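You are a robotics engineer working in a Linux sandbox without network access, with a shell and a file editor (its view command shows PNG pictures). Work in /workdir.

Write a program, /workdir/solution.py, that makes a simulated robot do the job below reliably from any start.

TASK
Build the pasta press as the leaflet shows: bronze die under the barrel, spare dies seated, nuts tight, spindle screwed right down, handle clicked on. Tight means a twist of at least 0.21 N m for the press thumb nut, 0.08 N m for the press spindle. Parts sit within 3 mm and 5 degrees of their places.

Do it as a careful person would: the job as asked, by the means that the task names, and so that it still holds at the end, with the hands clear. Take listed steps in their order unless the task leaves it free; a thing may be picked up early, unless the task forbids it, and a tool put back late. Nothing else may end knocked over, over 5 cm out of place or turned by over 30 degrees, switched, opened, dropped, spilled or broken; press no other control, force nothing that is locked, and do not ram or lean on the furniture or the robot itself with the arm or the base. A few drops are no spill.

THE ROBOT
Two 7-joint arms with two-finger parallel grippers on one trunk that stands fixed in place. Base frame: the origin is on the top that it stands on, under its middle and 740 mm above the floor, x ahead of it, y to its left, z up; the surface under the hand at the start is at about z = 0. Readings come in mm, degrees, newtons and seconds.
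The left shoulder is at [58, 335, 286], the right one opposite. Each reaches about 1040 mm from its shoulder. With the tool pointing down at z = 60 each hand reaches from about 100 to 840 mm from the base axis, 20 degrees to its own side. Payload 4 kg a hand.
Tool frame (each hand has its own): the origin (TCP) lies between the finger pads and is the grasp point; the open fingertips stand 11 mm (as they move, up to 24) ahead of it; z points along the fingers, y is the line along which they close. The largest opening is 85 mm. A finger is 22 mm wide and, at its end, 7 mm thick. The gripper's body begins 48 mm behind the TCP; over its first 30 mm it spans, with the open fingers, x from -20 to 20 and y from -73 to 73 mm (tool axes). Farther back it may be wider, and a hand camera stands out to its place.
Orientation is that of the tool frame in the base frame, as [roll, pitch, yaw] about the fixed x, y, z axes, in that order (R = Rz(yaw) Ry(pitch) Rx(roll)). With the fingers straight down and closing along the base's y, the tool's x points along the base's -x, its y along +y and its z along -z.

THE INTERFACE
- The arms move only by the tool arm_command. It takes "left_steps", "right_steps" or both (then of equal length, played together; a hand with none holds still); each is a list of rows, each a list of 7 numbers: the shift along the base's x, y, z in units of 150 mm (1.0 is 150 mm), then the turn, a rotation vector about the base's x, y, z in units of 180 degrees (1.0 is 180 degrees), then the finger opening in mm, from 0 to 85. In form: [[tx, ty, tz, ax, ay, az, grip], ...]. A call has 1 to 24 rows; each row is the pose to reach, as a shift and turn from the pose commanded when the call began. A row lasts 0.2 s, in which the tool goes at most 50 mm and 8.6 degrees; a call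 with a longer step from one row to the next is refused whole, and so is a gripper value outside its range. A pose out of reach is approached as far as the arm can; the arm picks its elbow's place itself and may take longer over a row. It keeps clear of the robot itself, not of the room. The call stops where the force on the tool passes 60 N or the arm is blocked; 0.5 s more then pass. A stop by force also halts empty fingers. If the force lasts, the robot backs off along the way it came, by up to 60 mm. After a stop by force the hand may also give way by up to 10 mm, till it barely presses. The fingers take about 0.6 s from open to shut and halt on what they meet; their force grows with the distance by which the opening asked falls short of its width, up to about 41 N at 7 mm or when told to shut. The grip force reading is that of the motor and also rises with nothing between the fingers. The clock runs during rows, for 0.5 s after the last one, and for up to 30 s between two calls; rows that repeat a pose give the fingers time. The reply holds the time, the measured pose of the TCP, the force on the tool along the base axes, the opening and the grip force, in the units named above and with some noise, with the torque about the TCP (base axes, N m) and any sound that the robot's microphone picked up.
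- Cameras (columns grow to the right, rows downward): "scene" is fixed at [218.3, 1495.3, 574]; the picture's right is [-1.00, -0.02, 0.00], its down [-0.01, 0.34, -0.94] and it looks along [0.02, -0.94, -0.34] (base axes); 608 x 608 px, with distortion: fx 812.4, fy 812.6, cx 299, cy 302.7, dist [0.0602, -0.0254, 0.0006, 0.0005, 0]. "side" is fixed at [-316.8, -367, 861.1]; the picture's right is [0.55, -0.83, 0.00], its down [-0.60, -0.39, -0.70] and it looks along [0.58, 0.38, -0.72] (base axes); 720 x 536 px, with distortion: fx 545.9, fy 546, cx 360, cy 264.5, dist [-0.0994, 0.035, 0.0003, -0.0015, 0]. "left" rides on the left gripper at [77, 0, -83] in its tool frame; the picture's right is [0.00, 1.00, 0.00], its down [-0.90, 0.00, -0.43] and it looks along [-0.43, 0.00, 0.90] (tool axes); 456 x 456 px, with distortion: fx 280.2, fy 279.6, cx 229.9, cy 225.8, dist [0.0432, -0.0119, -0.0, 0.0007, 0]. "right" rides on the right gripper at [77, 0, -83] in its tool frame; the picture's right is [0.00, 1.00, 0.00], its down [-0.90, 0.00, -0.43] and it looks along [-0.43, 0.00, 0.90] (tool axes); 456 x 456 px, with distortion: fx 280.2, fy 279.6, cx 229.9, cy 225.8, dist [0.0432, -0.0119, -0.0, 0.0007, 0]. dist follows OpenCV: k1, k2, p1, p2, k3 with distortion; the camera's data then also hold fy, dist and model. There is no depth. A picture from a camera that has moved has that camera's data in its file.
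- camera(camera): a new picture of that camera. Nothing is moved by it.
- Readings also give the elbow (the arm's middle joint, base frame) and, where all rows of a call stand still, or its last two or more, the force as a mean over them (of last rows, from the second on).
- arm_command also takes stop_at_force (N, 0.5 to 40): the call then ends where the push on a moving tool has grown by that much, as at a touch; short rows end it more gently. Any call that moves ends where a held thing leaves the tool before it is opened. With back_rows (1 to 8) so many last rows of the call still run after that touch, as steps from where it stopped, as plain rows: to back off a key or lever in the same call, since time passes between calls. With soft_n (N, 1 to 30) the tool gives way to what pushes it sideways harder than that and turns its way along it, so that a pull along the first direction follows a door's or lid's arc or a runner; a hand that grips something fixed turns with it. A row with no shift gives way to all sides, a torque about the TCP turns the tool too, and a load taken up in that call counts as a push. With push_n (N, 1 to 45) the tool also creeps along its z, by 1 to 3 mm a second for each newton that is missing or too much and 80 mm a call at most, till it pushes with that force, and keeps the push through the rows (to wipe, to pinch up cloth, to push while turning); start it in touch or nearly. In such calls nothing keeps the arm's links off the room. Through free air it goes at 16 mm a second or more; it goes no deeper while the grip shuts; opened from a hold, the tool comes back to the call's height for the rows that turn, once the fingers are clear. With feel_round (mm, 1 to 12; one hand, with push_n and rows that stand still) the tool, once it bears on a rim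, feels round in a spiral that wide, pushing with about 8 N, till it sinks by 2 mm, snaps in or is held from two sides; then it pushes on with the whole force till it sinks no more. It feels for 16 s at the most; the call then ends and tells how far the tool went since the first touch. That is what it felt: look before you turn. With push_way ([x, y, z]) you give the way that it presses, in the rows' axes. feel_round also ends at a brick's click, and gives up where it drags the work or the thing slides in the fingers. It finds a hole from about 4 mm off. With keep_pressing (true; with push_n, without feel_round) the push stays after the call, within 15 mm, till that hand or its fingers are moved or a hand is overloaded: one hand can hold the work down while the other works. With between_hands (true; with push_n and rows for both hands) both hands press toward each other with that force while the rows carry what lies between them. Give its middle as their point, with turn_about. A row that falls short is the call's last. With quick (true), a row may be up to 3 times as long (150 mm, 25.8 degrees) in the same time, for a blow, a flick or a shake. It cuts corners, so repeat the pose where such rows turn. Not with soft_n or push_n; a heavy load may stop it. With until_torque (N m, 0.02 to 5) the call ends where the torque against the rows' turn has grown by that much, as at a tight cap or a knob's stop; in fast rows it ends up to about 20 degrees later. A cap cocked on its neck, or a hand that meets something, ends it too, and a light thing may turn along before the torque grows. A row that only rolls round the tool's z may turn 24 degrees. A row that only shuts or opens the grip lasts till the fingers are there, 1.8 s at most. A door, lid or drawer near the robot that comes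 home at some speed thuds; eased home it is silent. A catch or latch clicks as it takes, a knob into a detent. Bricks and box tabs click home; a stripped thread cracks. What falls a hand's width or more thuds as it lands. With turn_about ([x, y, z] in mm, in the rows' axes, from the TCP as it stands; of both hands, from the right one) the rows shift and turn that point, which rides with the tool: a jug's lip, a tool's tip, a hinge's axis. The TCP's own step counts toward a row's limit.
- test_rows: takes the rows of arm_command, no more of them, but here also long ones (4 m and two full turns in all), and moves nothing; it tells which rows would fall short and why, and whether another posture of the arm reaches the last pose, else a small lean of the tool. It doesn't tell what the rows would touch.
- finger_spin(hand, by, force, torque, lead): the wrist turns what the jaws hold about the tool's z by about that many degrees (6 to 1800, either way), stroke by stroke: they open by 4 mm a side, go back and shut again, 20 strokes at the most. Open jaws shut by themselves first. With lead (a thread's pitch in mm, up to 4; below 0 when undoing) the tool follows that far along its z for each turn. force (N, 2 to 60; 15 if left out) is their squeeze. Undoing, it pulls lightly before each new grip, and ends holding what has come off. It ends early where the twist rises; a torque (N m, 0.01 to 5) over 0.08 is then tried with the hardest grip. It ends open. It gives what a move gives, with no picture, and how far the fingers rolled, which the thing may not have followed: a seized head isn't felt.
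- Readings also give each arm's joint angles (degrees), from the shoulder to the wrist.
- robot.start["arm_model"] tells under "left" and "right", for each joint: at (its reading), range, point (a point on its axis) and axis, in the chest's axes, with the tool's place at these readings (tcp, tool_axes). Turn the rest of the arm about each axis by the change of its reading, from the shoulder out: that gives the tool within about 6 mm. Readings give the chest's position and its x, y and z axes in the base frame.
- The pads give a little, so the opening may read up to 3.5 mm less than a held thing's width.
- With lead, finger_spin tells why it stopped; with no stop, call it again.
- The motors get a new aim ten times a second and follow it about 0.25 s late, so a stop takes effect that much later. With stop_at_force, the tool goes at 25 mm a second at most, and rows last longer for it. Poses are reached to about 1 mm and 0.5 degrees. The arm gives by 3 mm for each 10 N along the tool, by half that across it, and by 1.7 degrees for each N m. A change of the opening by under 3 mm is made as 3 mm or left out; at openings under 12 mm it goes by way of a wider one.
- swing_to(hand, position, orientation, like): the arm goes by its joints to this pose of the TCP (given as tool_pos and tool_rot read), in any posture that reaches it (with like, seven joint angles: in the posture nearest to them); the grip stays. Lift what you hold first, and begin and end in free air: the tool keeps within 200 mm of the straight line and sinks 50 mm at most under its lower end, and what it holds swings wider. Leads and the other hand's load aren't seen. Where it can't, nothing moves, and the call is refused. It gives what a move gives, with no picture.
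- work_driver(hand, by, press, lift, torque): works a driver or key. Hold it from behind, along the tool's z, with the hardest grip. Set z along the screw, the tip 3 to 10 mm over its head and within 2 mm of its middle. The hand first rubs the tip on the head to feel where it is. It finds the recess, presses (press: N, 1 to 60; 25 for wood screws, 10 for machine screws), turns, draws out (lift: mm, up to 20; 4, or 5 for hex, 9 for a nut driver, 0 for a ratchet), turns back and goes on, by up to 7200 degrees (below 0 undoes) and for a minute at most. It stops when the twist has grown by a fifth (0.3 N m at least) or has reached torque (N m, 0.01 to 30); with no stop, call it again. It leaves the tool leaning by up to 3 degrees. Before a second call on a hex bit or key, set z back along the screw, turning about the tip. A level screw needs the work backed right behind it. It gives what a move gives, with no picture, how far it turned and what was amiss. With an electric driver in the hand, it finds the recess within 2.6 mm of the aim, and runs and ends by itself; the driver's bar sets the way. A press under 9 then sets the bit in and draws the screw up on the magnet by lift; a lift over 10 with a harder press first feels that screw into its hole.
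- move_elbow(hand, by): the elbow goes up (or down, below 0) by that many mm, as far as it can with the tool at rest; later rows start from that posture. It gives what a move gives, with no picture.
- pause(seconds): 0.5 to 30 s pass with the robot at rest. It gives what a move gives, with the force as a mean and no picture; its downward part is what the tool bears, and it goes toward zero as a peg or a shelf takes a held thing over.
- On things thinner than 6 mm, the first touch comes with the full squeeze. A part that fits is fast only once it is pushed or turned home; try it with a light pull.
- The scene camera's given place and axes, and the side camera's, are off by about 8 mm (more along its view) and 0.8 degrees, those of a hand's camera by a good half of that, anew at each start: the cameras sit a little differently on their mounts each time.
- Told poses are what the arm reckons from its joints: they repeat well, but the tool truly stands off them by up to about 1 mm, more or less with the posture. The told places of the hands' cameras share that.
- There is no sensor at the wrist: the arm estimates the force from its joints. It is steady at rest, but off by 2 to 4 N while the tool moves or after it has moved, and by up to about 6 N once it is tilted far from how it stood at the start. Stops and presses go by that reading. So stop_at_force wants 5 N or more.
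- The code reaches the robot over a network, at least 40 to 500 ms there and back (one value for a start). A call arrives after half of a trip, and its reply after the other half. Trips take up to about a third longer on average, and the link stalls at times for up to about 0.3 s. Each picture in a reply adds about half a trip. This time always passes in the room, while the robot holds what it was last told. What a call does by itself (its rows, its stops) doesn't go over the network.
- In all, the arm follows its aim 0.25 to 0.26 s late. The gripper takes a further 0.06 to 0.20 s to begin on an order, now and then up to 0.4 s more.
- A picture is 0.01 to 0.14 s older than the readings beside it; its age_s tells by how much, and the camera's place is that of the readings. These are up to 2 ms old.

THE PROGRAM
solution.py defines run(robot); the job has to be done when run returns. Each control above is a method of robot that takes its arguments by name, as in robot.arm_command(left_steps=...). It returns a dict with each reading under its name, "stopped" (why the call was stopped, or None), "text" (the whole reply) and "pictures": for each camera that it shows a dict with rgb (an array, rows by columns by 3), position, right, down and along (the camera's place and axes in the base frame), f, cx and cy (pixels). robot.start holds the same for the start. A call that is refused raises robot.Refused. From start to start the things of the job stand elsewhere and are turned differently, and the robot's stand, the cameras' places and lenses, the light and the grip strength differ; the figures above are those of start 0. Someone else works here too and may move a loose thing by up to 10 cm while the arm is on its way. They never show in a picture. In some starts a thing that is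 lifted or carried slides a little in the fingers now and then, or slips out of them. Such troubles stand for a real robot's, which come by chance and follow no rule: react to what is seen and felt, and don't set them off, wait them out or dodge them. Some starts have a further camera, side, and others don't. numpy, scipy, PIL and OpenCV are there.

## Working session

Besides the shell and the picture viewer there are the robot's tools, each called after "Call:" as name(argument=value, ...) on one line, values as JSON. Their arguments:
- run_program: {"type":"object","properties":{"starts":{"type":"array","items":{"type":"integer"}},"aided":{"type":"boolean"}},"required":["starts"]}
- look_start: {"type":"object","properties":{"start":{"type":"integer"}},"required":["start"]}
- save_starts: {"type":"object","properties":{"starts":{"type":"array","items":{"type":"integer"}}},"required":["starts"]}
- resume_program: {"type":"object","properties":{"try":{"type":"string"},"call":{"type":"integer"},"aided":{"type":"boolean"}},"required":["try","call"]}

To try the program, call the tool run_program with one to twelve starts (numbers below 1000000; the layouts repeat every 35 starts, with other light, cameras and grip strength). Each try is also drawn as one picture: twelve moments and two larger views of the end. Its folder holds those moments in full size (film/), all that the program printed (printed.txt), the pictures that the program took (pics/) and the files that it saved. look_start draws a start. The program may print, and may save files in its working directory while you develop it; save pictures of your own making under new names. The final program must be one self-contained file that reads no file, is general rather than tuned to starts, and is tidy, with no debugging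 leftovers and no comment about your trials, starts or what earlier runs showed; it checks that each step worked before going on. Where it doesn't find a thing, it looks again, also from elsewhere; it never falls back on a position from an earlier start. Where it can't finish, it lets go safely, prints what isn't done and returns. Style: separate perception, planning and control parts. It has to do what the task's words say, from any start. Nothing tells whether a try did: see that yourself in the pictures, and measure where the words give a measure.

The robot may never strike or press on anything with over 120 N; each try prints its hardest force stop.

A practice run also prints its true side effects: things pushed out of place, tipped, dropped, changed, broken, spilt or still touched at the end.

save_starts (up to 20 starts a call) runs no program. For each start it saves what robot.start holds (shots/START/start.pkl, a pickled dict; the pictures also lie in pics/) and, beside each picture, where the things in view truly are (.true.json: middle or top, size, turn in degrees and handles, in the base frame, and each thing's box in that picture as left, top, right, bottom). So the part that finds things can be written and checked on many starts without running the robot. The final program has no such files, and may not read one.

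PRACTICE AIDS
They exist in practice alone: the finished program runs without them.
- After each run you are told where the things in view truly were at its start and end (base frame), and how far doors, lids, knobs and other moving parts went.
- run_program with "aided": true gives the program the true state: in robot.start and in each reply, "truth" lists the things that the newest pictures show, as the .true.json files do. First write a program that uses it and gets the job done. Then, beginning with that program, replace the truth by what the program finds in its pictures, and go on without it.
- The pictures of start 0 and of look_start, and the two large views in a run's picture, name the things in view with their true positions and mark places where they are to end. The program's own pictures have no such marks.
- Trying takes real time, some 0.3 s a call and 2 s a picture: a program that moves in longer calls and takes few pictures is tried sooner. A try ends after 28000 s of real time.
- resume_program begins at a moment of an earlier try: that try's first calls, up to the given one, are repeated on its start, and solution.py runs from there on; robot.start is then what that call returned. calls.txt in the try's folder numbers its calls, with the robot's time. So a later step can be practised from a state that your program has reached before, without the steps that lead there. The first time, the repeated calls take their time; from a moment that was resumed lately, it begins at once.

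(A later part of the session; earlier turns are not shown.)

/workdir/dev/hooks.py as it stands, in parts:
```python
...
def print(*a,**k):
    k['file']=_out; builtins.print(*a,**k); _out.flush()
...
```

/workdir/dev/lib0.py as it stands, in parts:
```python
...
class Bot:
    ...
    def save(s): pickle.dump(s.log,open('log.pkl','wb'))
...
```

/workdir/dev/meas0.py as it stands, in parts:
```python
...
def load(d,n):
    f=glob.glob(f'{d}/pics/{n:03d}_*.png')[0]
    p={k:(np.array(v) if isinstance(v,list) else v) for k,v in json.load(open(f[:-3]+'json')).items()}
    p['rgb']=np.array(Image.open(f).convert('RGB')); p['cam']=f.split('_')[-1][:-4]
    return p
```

Call:
run_program(starts=[114,115,116,117,118,119,120,121,122,123])

```text
start 114: the program ran to its end; ended at 1974 s after 892 calls; force stops 0; side effects: none; picture: runs/032_start114/film.png
truly, at the start (base frame, mm): pasta press base middle [357.0, 46.0, 110.0], turned -96.0 degrees; catch dish middle [438.0, 304.0, 12.0], turned 59.0 degrees; white die middle [198.0, -79.0, 8.0], turned -68.0 degrees; red die middle [203.0, -235.0, 8.0], turned -139.0 degrees; short press column middle [513.0, -62.0, 31.0], turned -8.0 degrees; long press column middle [425.0, -251.0, 60.0], turned -89.0 degrees; short press column middle [278.0, -325.0, 31.0], turned 145.0 degrees; long press column middle [426.0, -306.0, 60.0], turned -89.0 degrees; die plate middle [246.0, 300.0, 6.0], turned 84.0 degrees; bronze die middle [269.0, -121.0, 8.0], turned -28.0 degrees; press barrel middle [408.0, 421.0, 32.0], turned 131.0 degrees; press piston middle [526.0, -129.0, 38.0], turned 16.0 degrees; press bridge middle [322.0, 307.0, 11.0], turned -87.0 degrees; press thumb nut middle [344.0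, -130.0, 8.0], turned 59.0 degrees; press thumb nut middle [306.0, -242.0, 8.0], turned 134.0 degrees; press spindle middle [315.0, -383.0, 12.0], turned -115.0 degrees
truly, at the end (base frame, mm): pasta press base middle [358.0, 46.0, 110.0], turned -96.0 degrees; catch dish middle [382.0, 42.0, 28.0], turned -96.0 degrees; white die middle [321.0, 98.0, 24.0], turned -89.0 degrees; red die middle [312.0, 2.0, 24.0], turned 173.0 degrees; short press column middle [375.0, -28.0, 47.0], turned -14.0 degrees; long press column middle [390.0, 114.0, 140.0], turned 117.0 degrees; short press column middle [391.0, 115.0, 47.0], turned -44.0 degrees; long press column middle [375.0, -29.0, 140.0], turned 126.0 degrees; die plate middle [383.0, 42.0, 84.0], turned 84.0 degrees; bronze die middle [383.0, 41.0, 92.0], turned 26.0 degrees; press barrel middle [382.0, 41.0, 122.0], turned 81.0 degrees; press piston middle [382.0, 40.0, 137.0], turned 10.0 degrees; press bridge middle [383.0, 44.0, 201.0], turned -96.0 degrees; press thumb nut middle [390.0, 115.0, 209.0], turned 47.0 degrees; press thumb nut middle [375.0, -29.0, 209.0], turned 139.0 degrees; press spindle middle [383.0, 44.0, 223.0], turned 171.0 degrees
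barrel: the fingers missed the barrel
The pasta press is built.

start 115: the program ran to its end; ended at 2091 s after 937 calls; force stops 0; side effects: none; picture: runs/032_start115/film.png
truly, at the start (base frame, mm): pasta press base middle [325.0, -45.0, 110.0], turned -179.0 degrees; catch dish middle [462.0, 156.0, 12.0], turned -100.0 degrees; white die middle [124.0, -199.0, 8.0], turned 81.0 degrees; red die middle [316.0, -415.0, 8.0], turned -111.0 degrees; short press column middle [557.0, -316.0, 31.0], turned 63.0 degrees; long press column middle [438.0, -349.0, 60.0], turned -89.0 degrees; short press column middle [252.0, -386.0, 31.0], turned -26.0 degrees; long press column middle [439.0, -404.0, 60.0], turned -89.0 degrees; die plate middle [114.0, 185.0, 6.0], turned -88.0 degrees; bronze die middle [219.0, -318.0, 8.0], turned 26.0 degrees; press barrel middle [240.0, 365.0, 32.0], turned -165.0 degrees; press piston middle [136.0, -135.0, 38.0], turned 74.0 degrees; press bridge middle [251.0, 176.0, 11.0], turned -96.0 degrees; press thumb nut middle [328.0, -210.0, 8.0], turned -61.0 degrees; press thumb nut middle [215.0, -233.0, 8.0], turned -37.0 degrees; press spindle middle [389.0, -382.0, 12.0], turned -29.0 degrees
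truly, at the end (base frame, mm): pasta press base middle [325.0, -46.0, 110.0], turned -179.0 degrees; catch dish middle [326.0, -70.0, 28.0], turned 2.0 degrees; white die middle [373.0, -3.0, 24.0], turned 172.0 degrees; red die middle [275.0, -5.0, 24.0], turned -97.0 degrees; short press column middle [254.0, -72.0, 47.0], turned -84.0 degrees; long press column middle [254.0, -72.0, 140.0], turned -26.0 degrees; short press column middle [398.0, -69.0, 47.0], turned -55.0 degrees; long press column middle [398.0, -69.0, 140.0], turned 167.0 degrees; die plate middle [327.0, -70.0, 84.0], turned 2.0 degrees; bronze die middle [326.0, -70.0, 92.0], turned -2.0 degrees; press barrel middle [325.0, -70.0, 122.0], turned -29.0 degrees; press piston middle [325.0, -70.0, 137.0], turned 107.0 degrees; press bridge middle [325.0, -71.0, 201.0], turned 1.0 degrees; press thumb nut middle [254.0, -72.0, 209.0], turned -99.0 degrees; press thumb nut middle [398.0, -69.0, 209.0], turned -55.0 degrees; press spindle middle [325.0, -71.0, 223.0], turned 165.0 degrees
dish: the fingers missed the dish
handle: the hand met something over the handle
handle: the hand met something over the handle
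The pasta press is built.

start 116: the program ran to its end; ended at 2225 s after 968 calls; force stops 0; side effects: none; picture: runs/032_start116/film.png
truly, at the start (base frame, mm): pasta press base middle [329.0, 60.0, 110.0], turned -89.0 degrees; catch dish middle [543.0, 420.0, 12.0], turned -103.0 degrees; white die middle [211.0, -125.0, 8.0], turned -57.0 degrees; red die middle [193.0, -319.0, 8.0], turned -100.0 degrees; short press column middle [579.0, -223.0, 31.0], turned 1.0 degrees; long press column middle [464.0, -256.0, 60.0], turned -87.0 degrees; short press column middle [432.0, -22.0, 31.0], turned -160.0 degrees; long press column middle [467.0, -311.0, 60.0], turned -87.0 degrees; die plate middle [159.0, 159.0, 6.0], turned -103.0 degrees; bronze die middle [86.0, -54.0, 8.0], turned -141.0 degrees; press barrel middle [356.0, 494.0, 32.0], turned -136.0 degrees; press piston middle [190.0, -35.0, 38.0], turned -151.0 degrees; press bridge middle [290.0, 335.0, 11.0], turned 105.0 degrees; press thumb nut middle [385.0, -80.0, 8.0], turned 63.0 degrees; press thumb nut middle [276.0, -213.0, 8.0], turned -42.0 degrees; press spindle middle [301.0, -351.0, 12.0], turned -162.0 degrees
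truly, at the end (base frame, mm): pasta press base middle [329.0, 60.0, 110.0], turned -89.0 degrees; catch dish middle [355.0, 60.0, 28.0], turned 91.0 degrees; white die middle [287.0, 107.0, 24.0], turned 18.0 degrees; red die middle [289.0, 10.0, 24.0], turned -53.0 degrees; short press column middle [355.0, -12.0, 47.0], turned -133.0 degrees; long press column middle [353.0, 133.0, 140.0], turned 139.0 degrees; short press column middle [353.0, 133.0, 47.0], turned -129.0 degrees; long press column middle [356.0, -12.0, 140.0], turned 159.0 degrees; die plate middle [355.0, 61.0, 84.0], turned -89.0 degrees; bronze die middle [355.0, 61.0, 92.0], turned -111.0 degrees; press barrel middle [354.0, 61.0, 122.0], turned -179.0 degrees; press piston middle [354.0, 61.0, 137.0], turned -105.0 degrees; press bridge middle [354.0, 59.0, 201.0], turned -89.0 degrees; press thumb nut middle [353.0, 132.0, 209.0], turned -108.0 degrees; press thumb nut middle [356.0, -12.0, 209.0], turned -124.0 degrees; press spindle middle [354.0, 59.0, 223.0], turned -164.0 degrees
barrel: the fingers missed the barrel
long column: the long column has slipped out of the fingers
spindle: the spindle has slipped out of the fingers
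The pasta press is built.

start 117: the program ran to its end; ended at 1969 s after 899 calls; force stops 0; side effects: none; picture: runs/032_start117/film.png
truly, at the start (base frame, mm): pasta press base middle [342.0, -149.0, 110.0], turned -89.0 degrees; catch dish middle [417.0, 66.0, 12.0], turned 67.0 degrees; white die middle [175.0, -312.0, 8.0], turned -58.0 degrees; red die middle [227.0, -552.0, 8.0], turned -32.0 degrees; short press column middle [290.0, -418.0, 31.0], turned -13.0 degrees; long press column middle [452.0, -419.0, 60.0], turned -99.0 degrees; short press column middle [529.0, -131.0, 31.0], turned 29.0 degrees; long press column middle [443.0, -473.0, 60.0], turned -99.0 degrees; die plate middle [184.0, 56.0, 6.0], turned -173.0 degrees; bronze die middle [358.0, -368.0, 8.0], turned -127.0 degrees; press barrel middle [312.0, 152.0, 32.0], turned -52.0 degrees; press piston middle [598.0, -450.0, 38.0], turned 62.0 degrees; press bridge middle [186.0, -142.0, 11.0], turned 73.0 degrees; press thumb nut middle [314.0, -293.0, 8.0], turned -171.0 degrees; press thumb nut middle [220.0, -372.0, 8.0], turned 13.0 degrees; press spindle middle [548.0, -529.0, 12.0], turned -93.0 degrees
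truly, at the end (base frame, mm): pasta press base middle [342.0, -149.0, 110.0], turned -89.0 degrees; catch dish middle [367.0, -148.0, 28.0], turned -89.0 degrees; white die middle [299.0, -102.0, 24.0], turned -42.0 degrees; red die middle [302.0, -199.0, 24.0], turned 74.0 degrees; short press column middle [366.0, -77.0, 47.0], turned 170.0 degrees; long press column middle [366.0, -77.0, 140.0], turned -52.0 degrees; short press column middle [369.0, -221.0, 47.0], turned -133.0 degrees; long press column middle [368.0, -221.0, 140.0], turned -67.0 degrees; die plate middle [368.0, -149.0, 84.0], turned 91.0 degrees; bronze die middle [368.0, -149.0, 92.0], turned -95.0 degrees; press barrel middle [368.0, -148.0, 122.0], turned -80.0 degrees; press piston middle [369.0, -148.0, 137.0], turned 108.0 degrees; press bridge middle [367.0, -150.0, 201.0], turned 91.0 degrees; press thumb nut middle [366.0, -77.0, 209.0], turned 140.0 degrees; press thumb nut middle [369.0, -221.0, 209.0], turned -64.0 degrees; press spindle middle [367.0, -150.0, 223.0], turned 147.0 degrees
nut: the fingers missed the nut
The pasta press is built.

start 118: the program ran to its end; ended at 1769 s after 860 calls; force stops 0; side effects: none; picture: runs/032_start118/film.png
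truly, at the start (base frame, mm): pasta press base middle [293.0, 141.0, 110.0], turned 0.0 degrees; catch dish middle [562.0, 507.0, 12.0], turned 85.0 degrees; white die middle [227.0, 5.0, 8.0], turned -111.0 degrees; red die middle [242.0, -180.0, 8.0], turned -163.0 degrees; short press column middle [542.0, -105.0, 31.0], turned 132.0 degrees; long press column middle [435.0, -135.0, 60.0], turned -91.0 degrees; short press column middle [579.0, -148.0, 31.0], turned -2.0 degrees; long press column middle [434.0, -190.0, 60.0], turned -91.0 degrees; die plate middle [216.0, 434.0, 6.0], turned -140.0 degrees; bronze die middle [128.0, -165.0, 8.0], turned 54.0 degrees; press barrel middle [278.0, 579.0, 32.0], turned -78.0 degrees; press piston middle [532.0, -231.0, 38.0], turned -79.0 degrees; press bridge middle [389.0, 414.0, 11.0], turned 100.0 degrees; press thumb nut middle [289.0, 5.0, 8.0], turned -66.0 degrees; press thumb nut middle [368.0, -72.0, 8.0], turned -179.0 degrees; press spindle middle [277.0, -318.0, 12.0], turned 22.0 degrees
truly, at the end (base frame, mm): pasta press base middle [293.0, 141.0, 110.0], turned 0.0 degrees; catch dish middle [293.0, 166.0, 28.0], turned 0.0 degrees; white die middle [244.0, 99.0, 24.0], turned -126.0 degrees; red die middle [342.0, 99.0, 24.0], turned 62.0 degrees; short press column middle [221.0, 166.0, 47.0], turned -32.0 degrees; long press column middle [221.0, 165.0, 140.0], turned 89.0 degrees; short press column middle [365.0, 166.0, 47.0], turned 147.0 degrees; long press column middle [365.0, 166.0, 140.0], turned -60.0 degrees; die plate middle [293.0, 166.0, 84.0], turned -180.0 degrees; bronze die middle [293.0, 166.0, 92.0], turned -51.0 degrees; press barrel middle [293.0, 166.0, 122.0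], turned -168.0 degrees; press piston middle [293.0, 167.0, 137.0], turned -34.0 degrees; press bridge middle [293.0, 166.0, 201.0], turned 1.0 degrees; press thumb nut middle [365.0, 166.0, 209.0], turned 99.0 degrees; press thumb nut middle [221.0, 166.0, 209.0], turned -13.0 degrees; press spindle middle [293.0, 166.0, 223.0], turned -123.0 degrees
The pasta press is built.

start 119: the program ran to its end; ended at 1703 s after 849 calls; force stops 0; side effects: none; picture: runs/032_start119/film.png
truly, at the start (base frame, mm): pasta press base middle [353.0, 85.0, 110.0], turned 11.0 degrees; catch dish middle [387.0, 300.0, 12.0], turned -70.0 degrees; white die middle [233.0, -73.0, 8.0], turned -160.0 degrees; red die middle [208.0, -367.0, 8.0], turned 66.0 degrees; short press column middle [263.0, -285.0, 31.0], turned -26.0 degrees; long press column middle [439.0, -205.0, 60.0], turned -89.0 degrees; short press column middle [519.0, -182.0, 31.0], turned 107.0 degrees; long press column middle [440.0, -260.0, 60.0], turned -89.0 degrees; die plate middle [223.0, 491.0, 6.0], turned 128.0 degrees; bronze die middle [189.0, -199.0, 8.0], turned -118.0 degrees; press barrel middle [539.0, 367.0, 32.0], turned 98.0 degrees; press piston middle [340.0, -466.0, 38.0], turned -154.0 degrees; press bridge middle [260.0, 293.0, 11.0], turned -55.0 degrees; press thumb nut middle [365.0, -85.0, 8.0], turned -52.0 degrees; press thumb nut middle [359.0, -187.0, 8.0], turned 70.0 degrees; press spindle middle [399.0, -312.0, 16.0], turned -122.0 degrees
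truly, at the end (base frame, mm): pasta press base middle [353.0, 85.0, 110.0], turned 11.0 degrees; catch dish middle [348.0, 110.0, 28.0], turned 12.0 degrees; white die middle [315.0, 35.0, 24.0], turned -117.0 degrees; red die middle [407.0, 54.0, 24.0], turned 152.0 degrees; short press column middle [278.0, 95.0, 47.0], turned 105.0 degrees; long press column middle [278.0, 96.0, 140.0], turned -105.0 degrees; short press column middle [418.0, 124.0, 47.0], turned 178.0 degrees; long press column middle [419.0, 124.0, 140.0], turned -121.0 degrees; die plate middle [348.0, 109.0, 84.0], turned 12.0 degrees; bronze die middle [348.0, 109.0, 92.0], turned -47.0 degrees; press barrel middle [347.0, 109.0, 122.0], turned 95.0 degrees; press piston middle [347.0, 110.0, 137.0], turned -143.0 degrees; press bridge middle [349.0, 110.0, 201.0], turned 12.0 degrees; press thumb nut middle [278.0, 95.0, 209.0], turned -67.0 degrees; press thumb nut middle [419.0, 124.0, 209.0], turned 43.0 degrees; press spindle middle [349.0, 110.0, 223.0], turned 55.0 degrees
The pasta press is built.

start 120: the program ran to its end; ended at 1908 s after 884 calls; force stops 0; side effects: none; picture: runs/032_start120/film.png
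truly, at the start (base frame, mm): pasta press base middle [211.0, 138.0, 110.0], turned -99.0 degrees; catch dish middle [460.0, 313.0, 12.0], turned -14.0 degrees; white die middle [120.0, -29.0, 8.0], turned 108.0 degrees; red die middle [81.0, -244.0, 8.0], turned 175.0 degrees; short press column middle [134.0, -86.0, 31.0], turned 74.0 degrees; long press column middle [435.0, -132.0, 60.0], turned -90.0 degrees; short press column middle [586.0, -219.0, 31.0], turned -155.0 degrees; long press column middle [435.0, -187.0, 60.0], turned -90.0 degrees; die plate middle [149.0, 492.0, 6.0], turned 148.0 degrees; bronze die middle [260.0, -98.0, 8.0], turned 53.0 degrees; press barrel middle [415.0, 501.0, 32.0], turned -173.0 degrees; press piston middle [370.0, 150.0, 38.0], turned 84.0 degrees; press bridge middle [429.0, 598.0, 11.0], turned 0.0 degrees; press thumb nut middle [248.0, -25.0, 8.0], turned 159.0 degrees; press thumb nut middle [358.0, -139.0, 8.0], turned -53.0 degrees; press spindle middle [349.0, -217.0, 12.0], turned -18.0 degrees
truly, at the end (base frame, mm): pasta press base middle [211.0, 138.0, 110.0], turned -99.0 degrees; catch dish middle [236.0, 135.0, 28.0], turned 81.0 degrees; white die middle [178.0, 193.0, 24.0], turned 99.0 degrees; red die middle [164.0, 97.0, 24.0], turned 121.0 degrees; short press column middle [247.0, 206.0, 47.0], turned 112.0 degrees; long press column middle [246.0, 206.0, 140.0], turned -129.0 degrees; long press column middle [225.0, 63.0, 140.0], turned -173.0 degrees; die plate middle [236.0, 134.0, 84.0], turned -99.0 degrees; bronze die middle [236.0, 134.0, 92.0], turned 0.0 degrees; press barrel middle [237.0, 135.0, 122.0], turned 103.0 degrees; press piston middle [238.0, 135.0, 137.0], turned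 61.0 degrees; press bridge middle [236.0, 135.0, 201.0], turned -98.0 degrees; press thumb nut middle [225.0, 64.0, 209.0], turned -115.0 degrees; press thumb nut middle [246.0, 206.0, 209.0], turned -70.0 degrees; press spindle middle [236.0, 135.0, 223.0], turned -153.0 degrees; press handle middle [236.0, 135.0, 273.0], turned 82.0 degrees
The pasta press is built.

start 121: the program ran to its end; ended at 2153 s after 884 calls; force stops 0; side effects: none; picture: runs/032_start121/film.png
truly, at the start (base frame, mm): pasta press base middle [282.0, 88.0, 110.0], turned -90.0 degrees; catch dish middle [131.0, 102.0, 12.0], turned 71.0 degrees; white die middle [191.0, -97.0, 8.0], turned -101.0 degrees; red die middle [189.0, -248.0, 8.0], turned -141.0 degrees; short press column middle [265.0, -268.0, 31.0], turned -177.0 degrees; long press column middle [374.0, -182.0, 60.0], turned -89.0 degrees; short press column middle [429.0, -229.0, 31.0], turned 78.0 degrees; long press column middle [374.0, -237.0, 60.0], turned -89.0 degrees; die plate middle [211.0, 313.0, 6.0], turned -5.0 degrees; bronze die middle [280.0, -208.0, 8.0], turned -64.0 degrees; press barrel middle [244.0, 601.0, 32.0], turned -56.0 degrees; press piston middle [467.0, -80.0, 38.0], turned -21.0 degrees; press bridge middle [207.0, 492.0, 11.0], turned 17.0 degrees; press thumb nut middle [263.0, -81.0, 8.0], turned -60.0 degrees; press thumb nut middle [214.0, -172.0, 8.0], turned -125.0 degrees; press spindle middle [465.0, -192.0, 12.0], turned 103.0 degrees
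truly, at the end (base frame, mm): pasta press base middle [282.0, 88.0, 110.0], turned -90.0 degrees; catch dish middle [307.0, 88.0, 28.0], turned 90.0 degrees; white die middle [241.0, 137.0, 24.0], turned 144.0 degrees; red die middle [241.0, 40.0, 24.0], turned -96.0 degrees; short press column middle [308.0, 160.0, 47.0], turned 153.0 degrees; long press column middle [307.0, 160.0, 140.0], turned -43.0 degrees; short press column middle [308.0, 16.0, 47.0], turned 168.0 degrees; long press column middle [307.0, 16.0, 140.0], turned -87.0 degrees; die plate middle [307.0, 88.0, 84.0], turned 90.0 degrees; bronze die middle [307.0, 88.0, 92.0], turned -4.0 degrees; press barrel middle [306.0, 88.0, 122.0], turned -146.0 degrees; press piston middle [306.0, 88.0, 137.0], turned -6.0 degrees; press bridge middle [308.0, 88.0, 201.0], turned 90.0 degrees; press thumb nut middle [307.0, 16.0, 209.0], turned -160.0 degrees; press thumb nut middle [307.0, 160.0, 209.0], turned -26.0 degrees; press spindle middle [308.0, 88.0, 223.0], turned -108.0 degrees
spindle: the spindle is not where it was
The pasta press is built.

start 122: the program ran to its end; ended at 2239 s after 956 calls; force stops 0; side effects: none; picture: runs/032_start122/film.png
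truly, at the start (base frame, mm): pasta press base middle [342.0, 60.0, 110.0], turned -90.0 degrees; catch dish middle [450.0, 337.0, 12.0], turned 152.0 degrees; white die middle [212.0, -56.0, 8.0], turned 83.0 degrees; red die middle [221.0, -230.0, 8.0], turned 163.0 degrees; short press column middle [352.0, -304.0, 31.0], turned 60.0 degrees; long press column middle [447.0, -243.0, 60.0], turned -93.0 degrees; short press column middle [376.0, -88.0, 31.0], turned 161.0 degrees; long press column middle [444.0, -298.0, 60.0], turned -93.0 degrees; die plate middle [135.0, 108.0, 6.0], turned 84.0 degrees; bronze die middle [68.0, -79.0, 8.0], turned -119.0 degrees; press barrel middle [168.0, 286.0, 32.0], turned -97.0 degrees; press piston middle [198.0, -314.0, 38.0], turned 116.0 degrees; press bridge middle [290.0, 288.0, 11.0], turned -72.0 degrees; press thumb nut middle [250.0, -113.0, 8.0], turned 143.0 degrees; press thumb nut middle [308.0, -174.0, 8.0], turned 44.0 degrees; press spindle middle [372.0, -205.0, 12.0], turned -168.0 degrees
truly, at the end (base frame, mm): pasta press base middle [342.0, 60.0, 110.0], turned -90.0 degrees; catch dish middle [367.0, 60.0, 28.0], turned 90.0 degrees; white die middle [301.0, 109.0, 24.0], turned -111.0 degrees; red die middle [301.0, 12.0, 24.0], turned 28.0 degrees; short press column middle [367.0, -12.0, 47.0], turned -161.0 degrees; long press column middle [367.0, -12.0, 140.0], turned -13.0 degrees; short press column middle [367.0, 132.0, 47.0], turned -6.0 degrees; long press column middle [367.0, 133.0, 140.0], turned 9.0 degrees; die plate middle [368.0, 60.0, 84.0], turned 90.0 degrees; bronze die middle [368.0, 60.0, 92.0], turned -165.0 degrees; press barrel middle [368.0, 60.0, 122.0],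 turned 142.0 degrees; press piston middle [368.0, 60.0, 137.0], turned 10.0 degrees; press bridge middle [368.0, 60.0, 201.0], turned -90.0 degrees; press thumb nut middle [367.0, 132.0, 209.0], turned -147.0 degrees; press thumb nut middle [367.0, -12.0, 209.0], turned 104.0 degrees; press spindle middle [368.0, 60.0, 223.0], turned 64.0 degrees
handle: no hand could take the handle as it lay
handle: no hand could take the handle as it lay
handle: no hand could take the handle as it lay
handle: the fingers missed the handle
The pasta press is built.

start 123: the program ran to its end; ended at 2033 s after 933 calls; force stops 0; side effects: none; picture: runs/032_start123/film.png
truly, at the start (base frame, mm): pasta press base middle [259.0, 150.0, 110.0], turned 19.0 degrees; catch dish middle [491.0, 507.0, 12.0], turned -122.0 degrees; white die middle [158.0, -78.0, 8.0], turned -84.0 degrees; red die middle [146.0, -146.0, 8.0], turned -25.0 degrees; short press column middle [411.0, 133.0, 31.0], turned 111.0 degrees; long press column middle [439.0, -128.0, 60.0], turned -89.0 degrees; short press column middle [575.0, -123.0, 31.0], turned 51.0 degrees; long press column middle [440.0, -183.0, 60.0], turned -89.0 degrees; die plate middle [196.0, 416.0, 6.0], turned -75.0 degrees; bronze die middle [317.0, -172.0, 8.0], turned 49.0 degrees; press barrel middle [440.0, 377.0, 32.0], turned 90.0 degrees; press piston middle [520.0, -9.0, 38.0], turned -57.0 degrees; press bridge middle [335.0, 392.0, 11.0], turned 63.0 degrees; press thumb nut middle [255.0, -1.0, 8.0], turned 15.0 degrees; press thumb nut middle [187.0, 3.0, 8.0], turned -19.0 degrees; press spindle middle [373.0, -292.0, 12.0], turned 160.0 degrees
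truly, at the end (base frame, mm): pasta press base middle [259.0, 150.0, 110.0], turned 19.0 degrees; catch dish middle [251.0, 174.0, 28.0], turned -161.0 degrees; white die middle [227.0, 96.0, 24.0], turned -5.0 degrees; red die middle [317.0, 128.0, 24.0], turned -48.0 degrees; short press column middle [182.0, 151.0, 47.0], turned 129.0 degrees; long press column middle [183.0, 151.0, 140.0], turned 150.0 degrees; short press column middle [319.0, 197.0, 47.0], turned 68.0 degrees; long press column middle [319.0, 198.0, 140.0], turned -177.0 degrees; die plate middle [251.0, 174.0, 84.0], turned 19.0 degrees; bronze die middle [250.0, 174.0, 92.0], turned 23.0 degrees; press barrel middle [250.0, 174.0, 122.0], turned 49.0 degrees; press piston middle [249.0, 174.0, 137.0], turned -155.0 degrees; press bridge middle [251.0, 174.0, 201.0], turned 19.0 degrees; press thumb nut middle [182.0, 151.0, 209.0], turned 6.0 degrees; press thumb nut middle [319.0, 197.0, 209.0], turned -18.0 degrees; press spindle middle [251.0, 174.0, 223.0], turned -43.0 degrees
short column: the short column has slipped out of the fingers
bronze die: the fingers missed the bronze die
The pasta press is built.
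```

```bash
cd /workdir; ls runs/032_start114 runs/032_start114/film; cat runs/032_start114/printed.txt; cat dev/pics.py; python3 -c "
from PIL import Image
print(Image.open('/workdir/runs/032_start114/film.png').size)"
```

```text
runs/032_start114:
calls.txt
film
film.png
pics
printed.txt
solution.py

runs/032_start114/film:
00_0s.png
01_52s.png
02_108s.png
03_209s.png
04_305s.png
05_475s.png
06_656s.png
07_968s.png
08_1141s.png
09_1413s.png
10_1658s.png
11_1974s.png
barrel: the fingers missed the barrel
The pasta press is built.
import sys,glob,numpy as np
from PIL import Image,ImageDraw
run=sys.argv[1]; lo,hi=int(sys.argv[2]),int(sys.argv[3]); n=int(sys.argv[4]); S=int(sys.argv[5])
fs=sorted([f for f in glob.glob(f'/workdir/runs/{run}/pics/*.png') if lo<=int(f.split('/')[-1].split('_')[0])<=hi],key=lambda f:int(f.split('/')[-1].split('_')[0]))
W=Image.new('RGB',(n*S,S*((len(fs)+n-1)//n)))
for i,f in enumerate(fs):
    im=Image.open(f).convert('RGB').resize((S,S)); ImageDraw.Draw(im).text((3,3),f.split('/')[-1],fill=(255,255,0)); W.paste(im,(i%n*S,i//n*S))
W.save('/workdir/view/a.png')
(1280, 1000)
```

View /workdir/runs/032_start115/film.png

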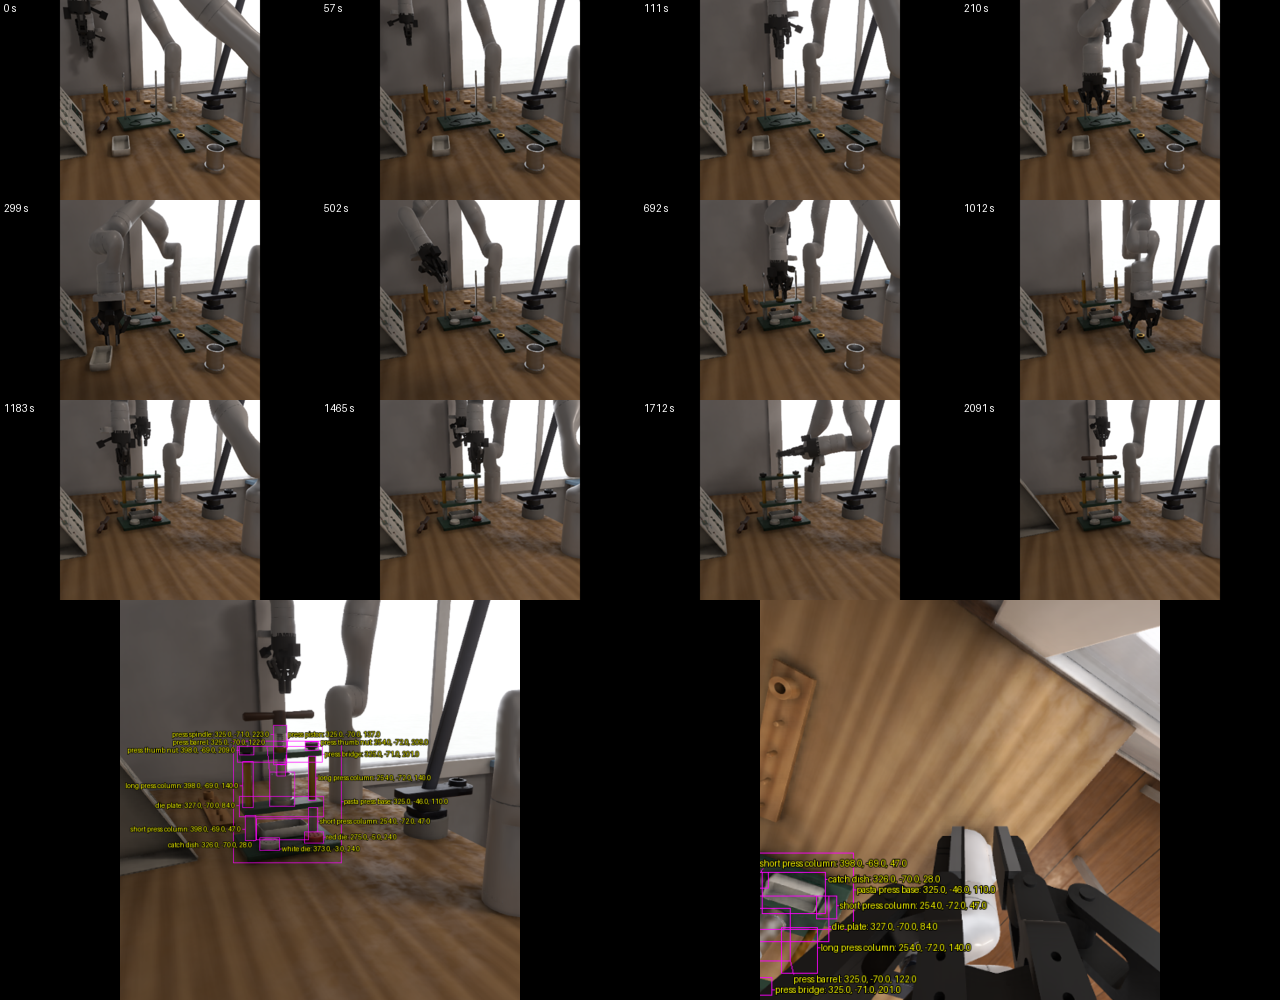

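```bash
cd /workdir && ls runs/032_start115/pics/*.png | sed 's/.*\///' | sort -n | tail -28 | tr '\n' ' '; echo; sed -n '815,900p' runs/032_start115/calls.txt | cut -c1-170
```

```text
588_left.png 598_left.png 603_left.png 615_left.png 621_left.png 699_left.png 709_left.png 716_left.png 727_left.png 733_left.png 807_right.png 817_right.png 823_right.png 835_right.png 844_right.png 912_left.png 919_left.png 922_left.png 925_left.png 930_left.png 937_left.png 940_left.png 943_left.png 949_left.png 959_left.png 965_left.png 976_left.png 982_left.png 
815 1819.4 s arm_command
816 1828.6 s finger_spin
817 1831.8 s arm_command
818 1832.6 s arm_command
819 1833.4 s arm_command
820 1834.2 s arm_command
821 1843.4 s finger_spin
822 1846.5 s arm_command
823 1847.3 s arm_command
824 1856.5 s finger_spin
825 1859.5 s arm_command
826 1860.3 s arm_command
827 1861.2 s arm_command
828 1862.0 s arm_command
829 1871.2 s finger_spin
830 1874.3 s arm_command
831 1875.1 s arm_command
832 1876.0 s arm_command
833 1876.8 s arm_command
834 1877.6 s arm_command
835 1886.8 s finger_spin
836 1889.8 s arm_command
837 1890.6 s arm_command
838 1906.5 s finger_spin
839 1907.8 s arm_command
840 1909.0 s arm_command
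841 1910.2 s arm_command
842 1911.1 s arm_command
843 1915.5 s arm_command
844 1917.3 s arm_command
845 1918.6 s arm_command
846 1924.3 s swing_to
847 1928.2 s swing_to
848 1931.7 s swing_to
849 1932.5 s arm_command
850 1933.7 s pause
851 1933.8 s camera
852 1934.8 s arm_command
853 1938.0 s arm_command
854 1938.8 s arm_command
855 1940.5 s arm_command
856 1950.3 s swing_to
857 1951.5 s pause
858 1951.6 s camera
859 1956.1 s swing_to
860 1957.2 s pause
861 1957.4 s camera
862 1961.9 s swing_to
863 1963.1 s pause
864 1963.2 s camera
865 1966.6 s arm_command
866 1969.3 s swing_to
867 1970.1 s arm_command
868 1971.2 s pause
869 1971.3 s camera
870 1972.3 s arm_command
871 1975.6 s arm_command
872 1976.4 s arm_command
873 1978.0 s arm_command
874 1987.9 s swing_to
875 1989.1 s pause
876 1989.2 s camera
877 1993.8 s swing_to
878 1994.9 s pause
879 1995.0 s camera
880 1999.6 s swing_to
881 2000.8 s pause
882 2000.9 s camera
883 2004.2 s arm_command
884 2006.9 s swing_to
885 2007.7 s arm_command
886 2008.9 s pause
887 2009.0 s camera
888 2010.0 s arm_command
889 2013.2 s arm_command
890 2014.0 s arm_command
891 2014.8 s arm_command
892 2015.7 s arm_command
893 2016.5 s arm_command
894 2018.3 s arm_command
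895 2019.5 s arm_command
896 2020.7 s pause
897 2020.8 s camera
898 2022.8 s arm_command
899 2025.9 s swing_to
900 2038.0 s swing_to
```

```bash
cd /workdir && python3 dev/pics.py 032_start115 912 959 4 400
```

```text
(no output)
```

View /workdir/view/a.png

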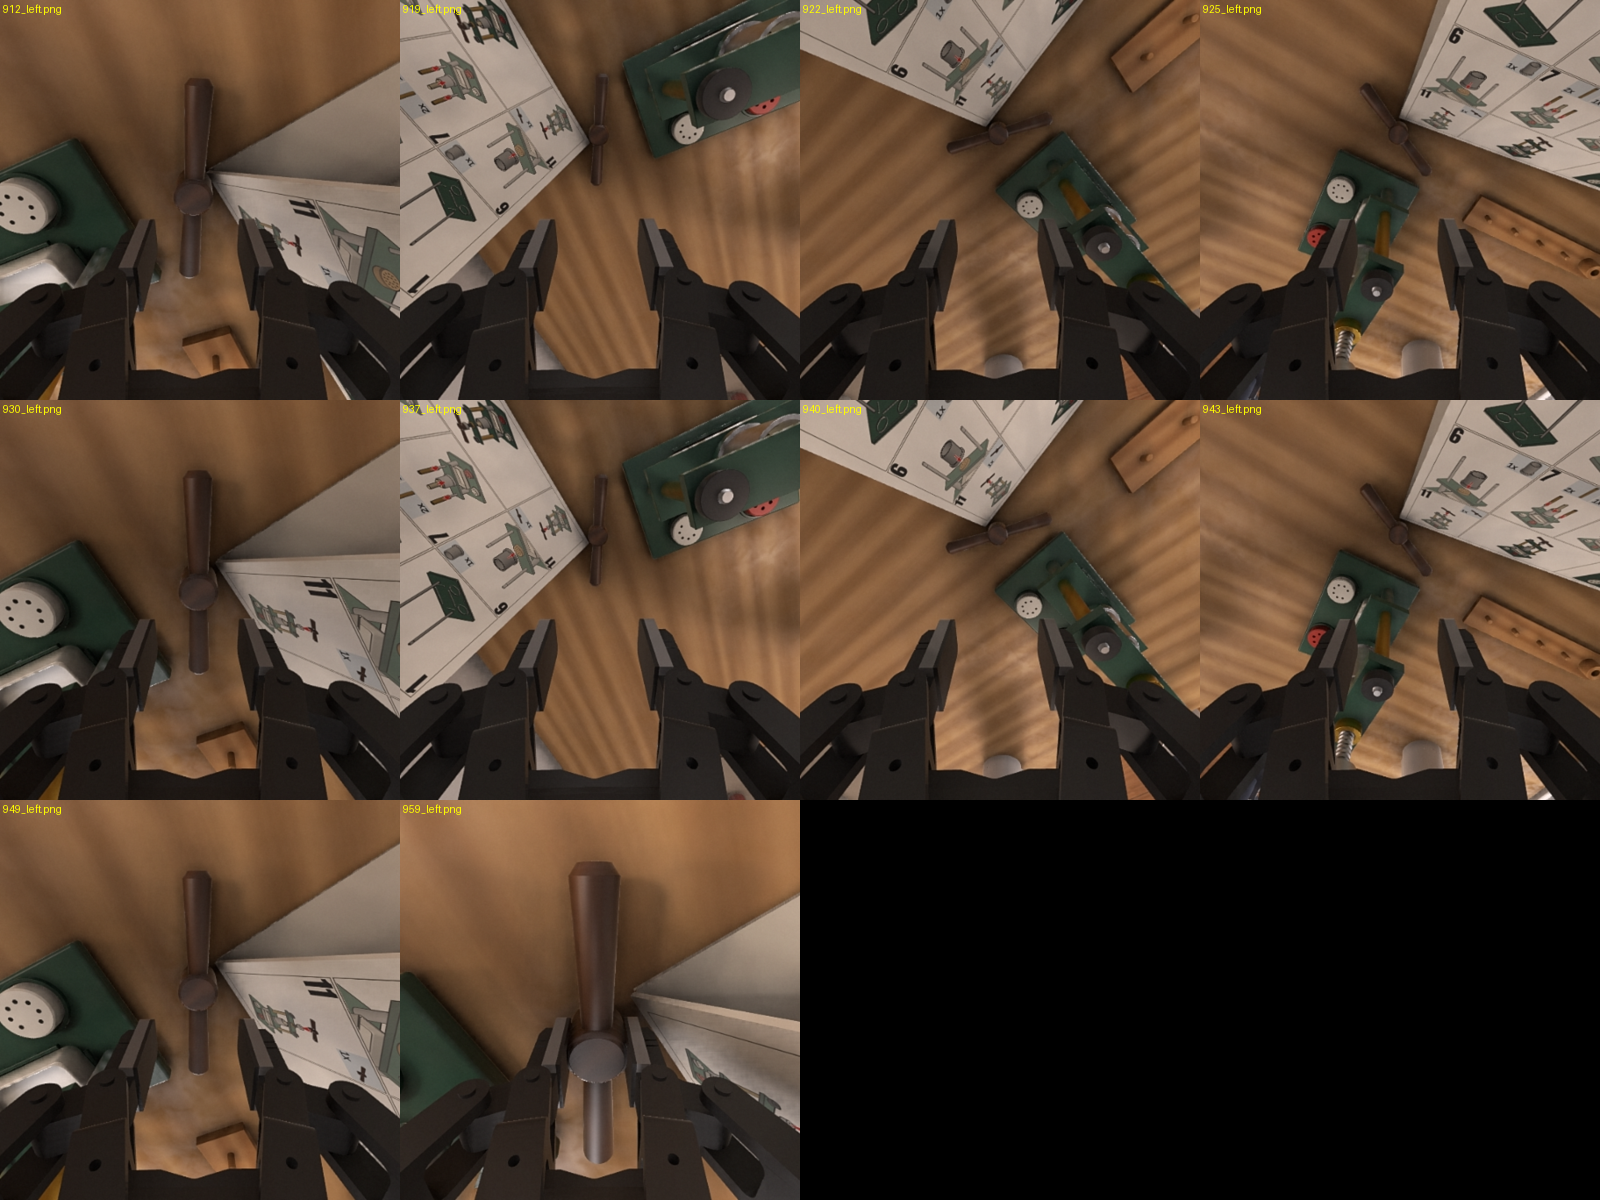

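```bash
cd /workdir && ls runs/032_start115/film; ls runs/032_start115/pics/*.png | sed 's/.*\///' | sort -n | head -26 | tr '\n' ' '; python3 - <<'EOF'
from PIL import Image,ImageDraw
import glob
R='/workdir/runs/032_start115/'
fs=sorted(glob.glob(R+'film/*.png'))
W=Image.new('RGB',(1600,533+400))
for i,f in enumerate([fs[0],fs[10],fs[11]]): W.paste(Image.open(f).convert('RGB').resize((533,533)),(i*533,0))
for i,n in enumerate(['823_right','835_right','844_right','982_left']): W.paste(Image.open(R+'pics/'+n+'.png').convert('RGB').resize((400,400)),(i*400,533))
W.save('/workdir/view/a.png')
EOF
```

```text
00_0s.png
01_57s.png
02_111s.png
03_210s.png
04_299s.png
05_502s.png
06_692s.png
07_1012s.png
08_1183s.png
09_1465s.png
10_1712s.png
11_2091s.png
000_left.png 000_right.png 000_scene.png 000_side.png 007_left.png 011_left.png 015_left.png 018_left.png 024_right.png 027_right.png 031_right.png 035_right.png 039_right.png 043_right.png 047_right.png 051_right.png 058_left.png 062_left.png 066_left.png 070_left.png 080_left.png 091_left.png 098_left.png 111_left.png 120_right.png 131_right.png 
```

View /workdir/view/a.png

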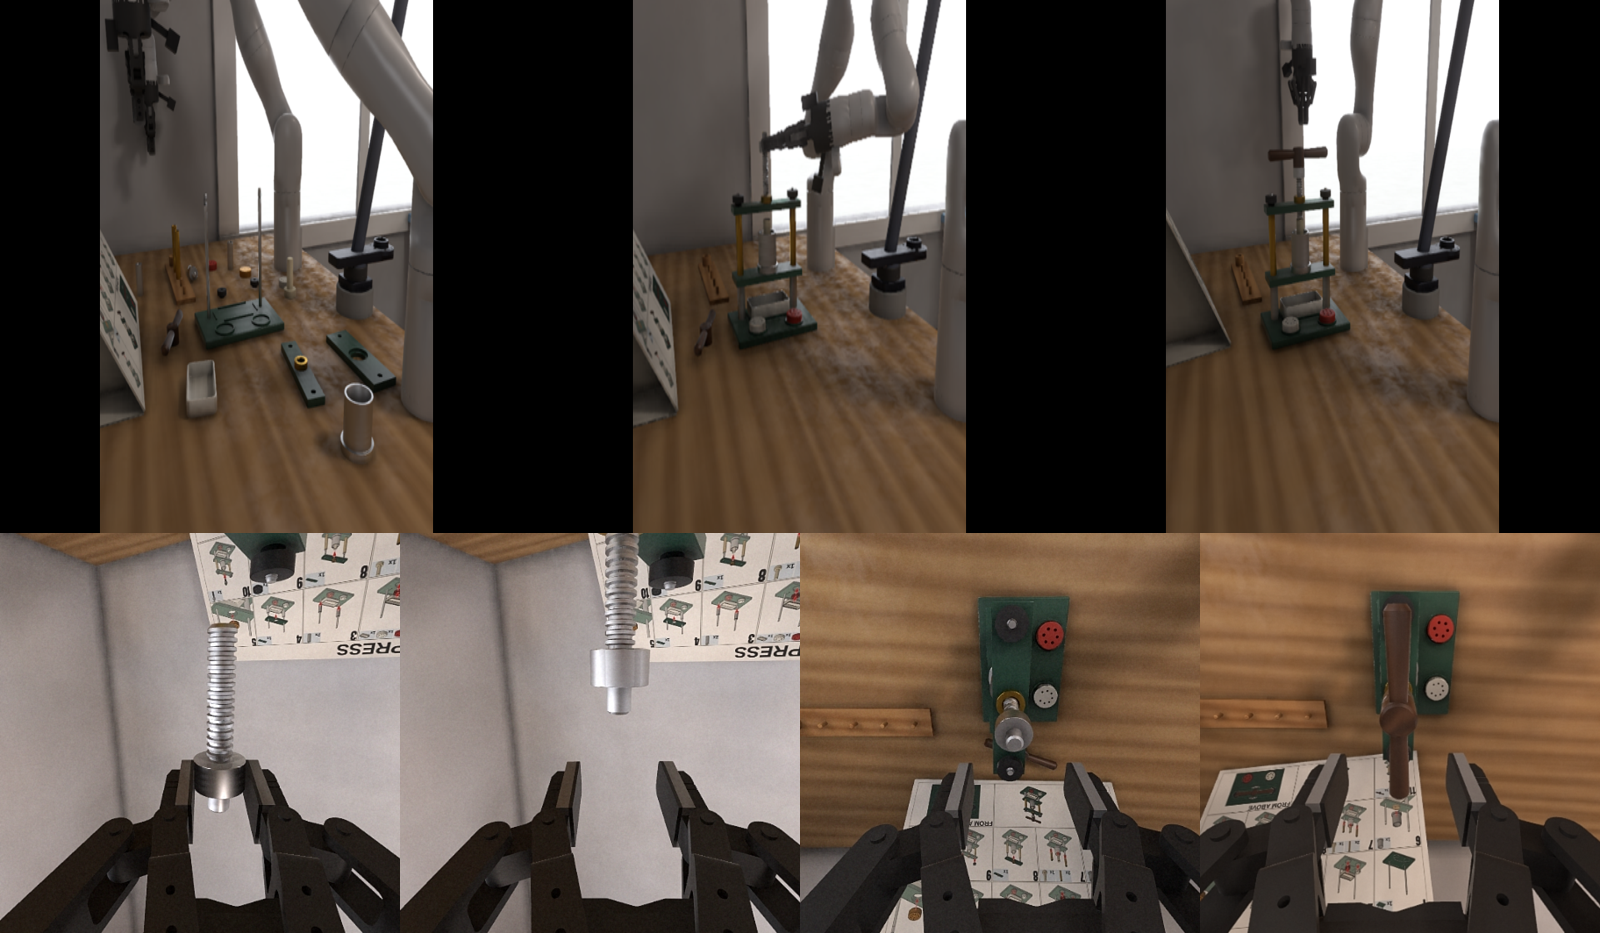

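```bash
cd /workdir && cat > /tmp/m.py <<'EOF'
import json,numpy as np,cv2
def ground(n,px,z=2):
    P=json.load(open(f'/workdir/runs/032_start115/pics/{n}.json'))
    K=np.array([[P['f'],0,P['cx']],[0,P['fy'],P['cy']],[0,0,1]])
    x,y=cv2.undistortPoints(np.array([[px]],float)*456/400,K,np.array(P['dist']))[0,0]
    r=x*np.array(P['right'])+y*np.array(P['down'])+np.array(P['along']); e=np.array(P['position'])
    return (e+r*(z-e[2])/r[2]).round()
print('before',ground('844_right',(115,247)),ground('844_right',(313,251)),'handle end',ground('844_right',(255,233),20),ground('844_right',(187,210),20))
print('after',ground('982_left',(17,237)),ground('982_left',(217,213)),ground('912_left',(212,171)),ground('959_left',(232,191)),ground('922_left',(195,121)),'hub',ground('912_left',(193,197),30))
EOF
python3 /tmp/m.py; grep -n "leaflet" -i shots/0/pics/000_scene.true.json | head -3; python3 - <<'EOF'
import json
for n in ('844_right','912_left'):
    print(json.load(open(f'/workdir/runs/032_start115/pics/{n}.json')))
EOF
```

```text
before [ 571. -243.    2.] [570. 175.   2.] handle end [517.  42.  20.] [469. -92.  20.]
after [ 566. -462.    2.] [495. -34.   2.] [506. -28.   2.] [515. -22.   2.] [511. -49.   2.] hub [490. -31.  30.]
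{'position': [249.0, -71.9, 427.8], 'right': [-0.028, 0.9996, 0.0044], 'down': [0.9024, 0.0233, 0.4302], 'along': [0.43, 0.0161, -0.9027], 'f': 280.2, 'cx': 229.9, 'cy': 225.8, 'fy': 279.6, 'dist': [0.0432, -0.0119, -0.0, 0.0007, 0], 'model': 'radial', 'age_s': 0.109}
{'position': [521.8, 34.7, 184.0], 'right': [0.9326, -0.361, 0.0], 'down': [-0.3256, -0.8412, 0.4318], 'along': [-0.1558, -0.4027, -0.902], 'f': 280.2, 'cx': 229.9, 'cy': 225.8, 'fy': 279.6, 'dist': [0.0432, -0.0119, -0.0, 0.0007, 0], 'model': 'radial', 'age_s': 0.13}
```

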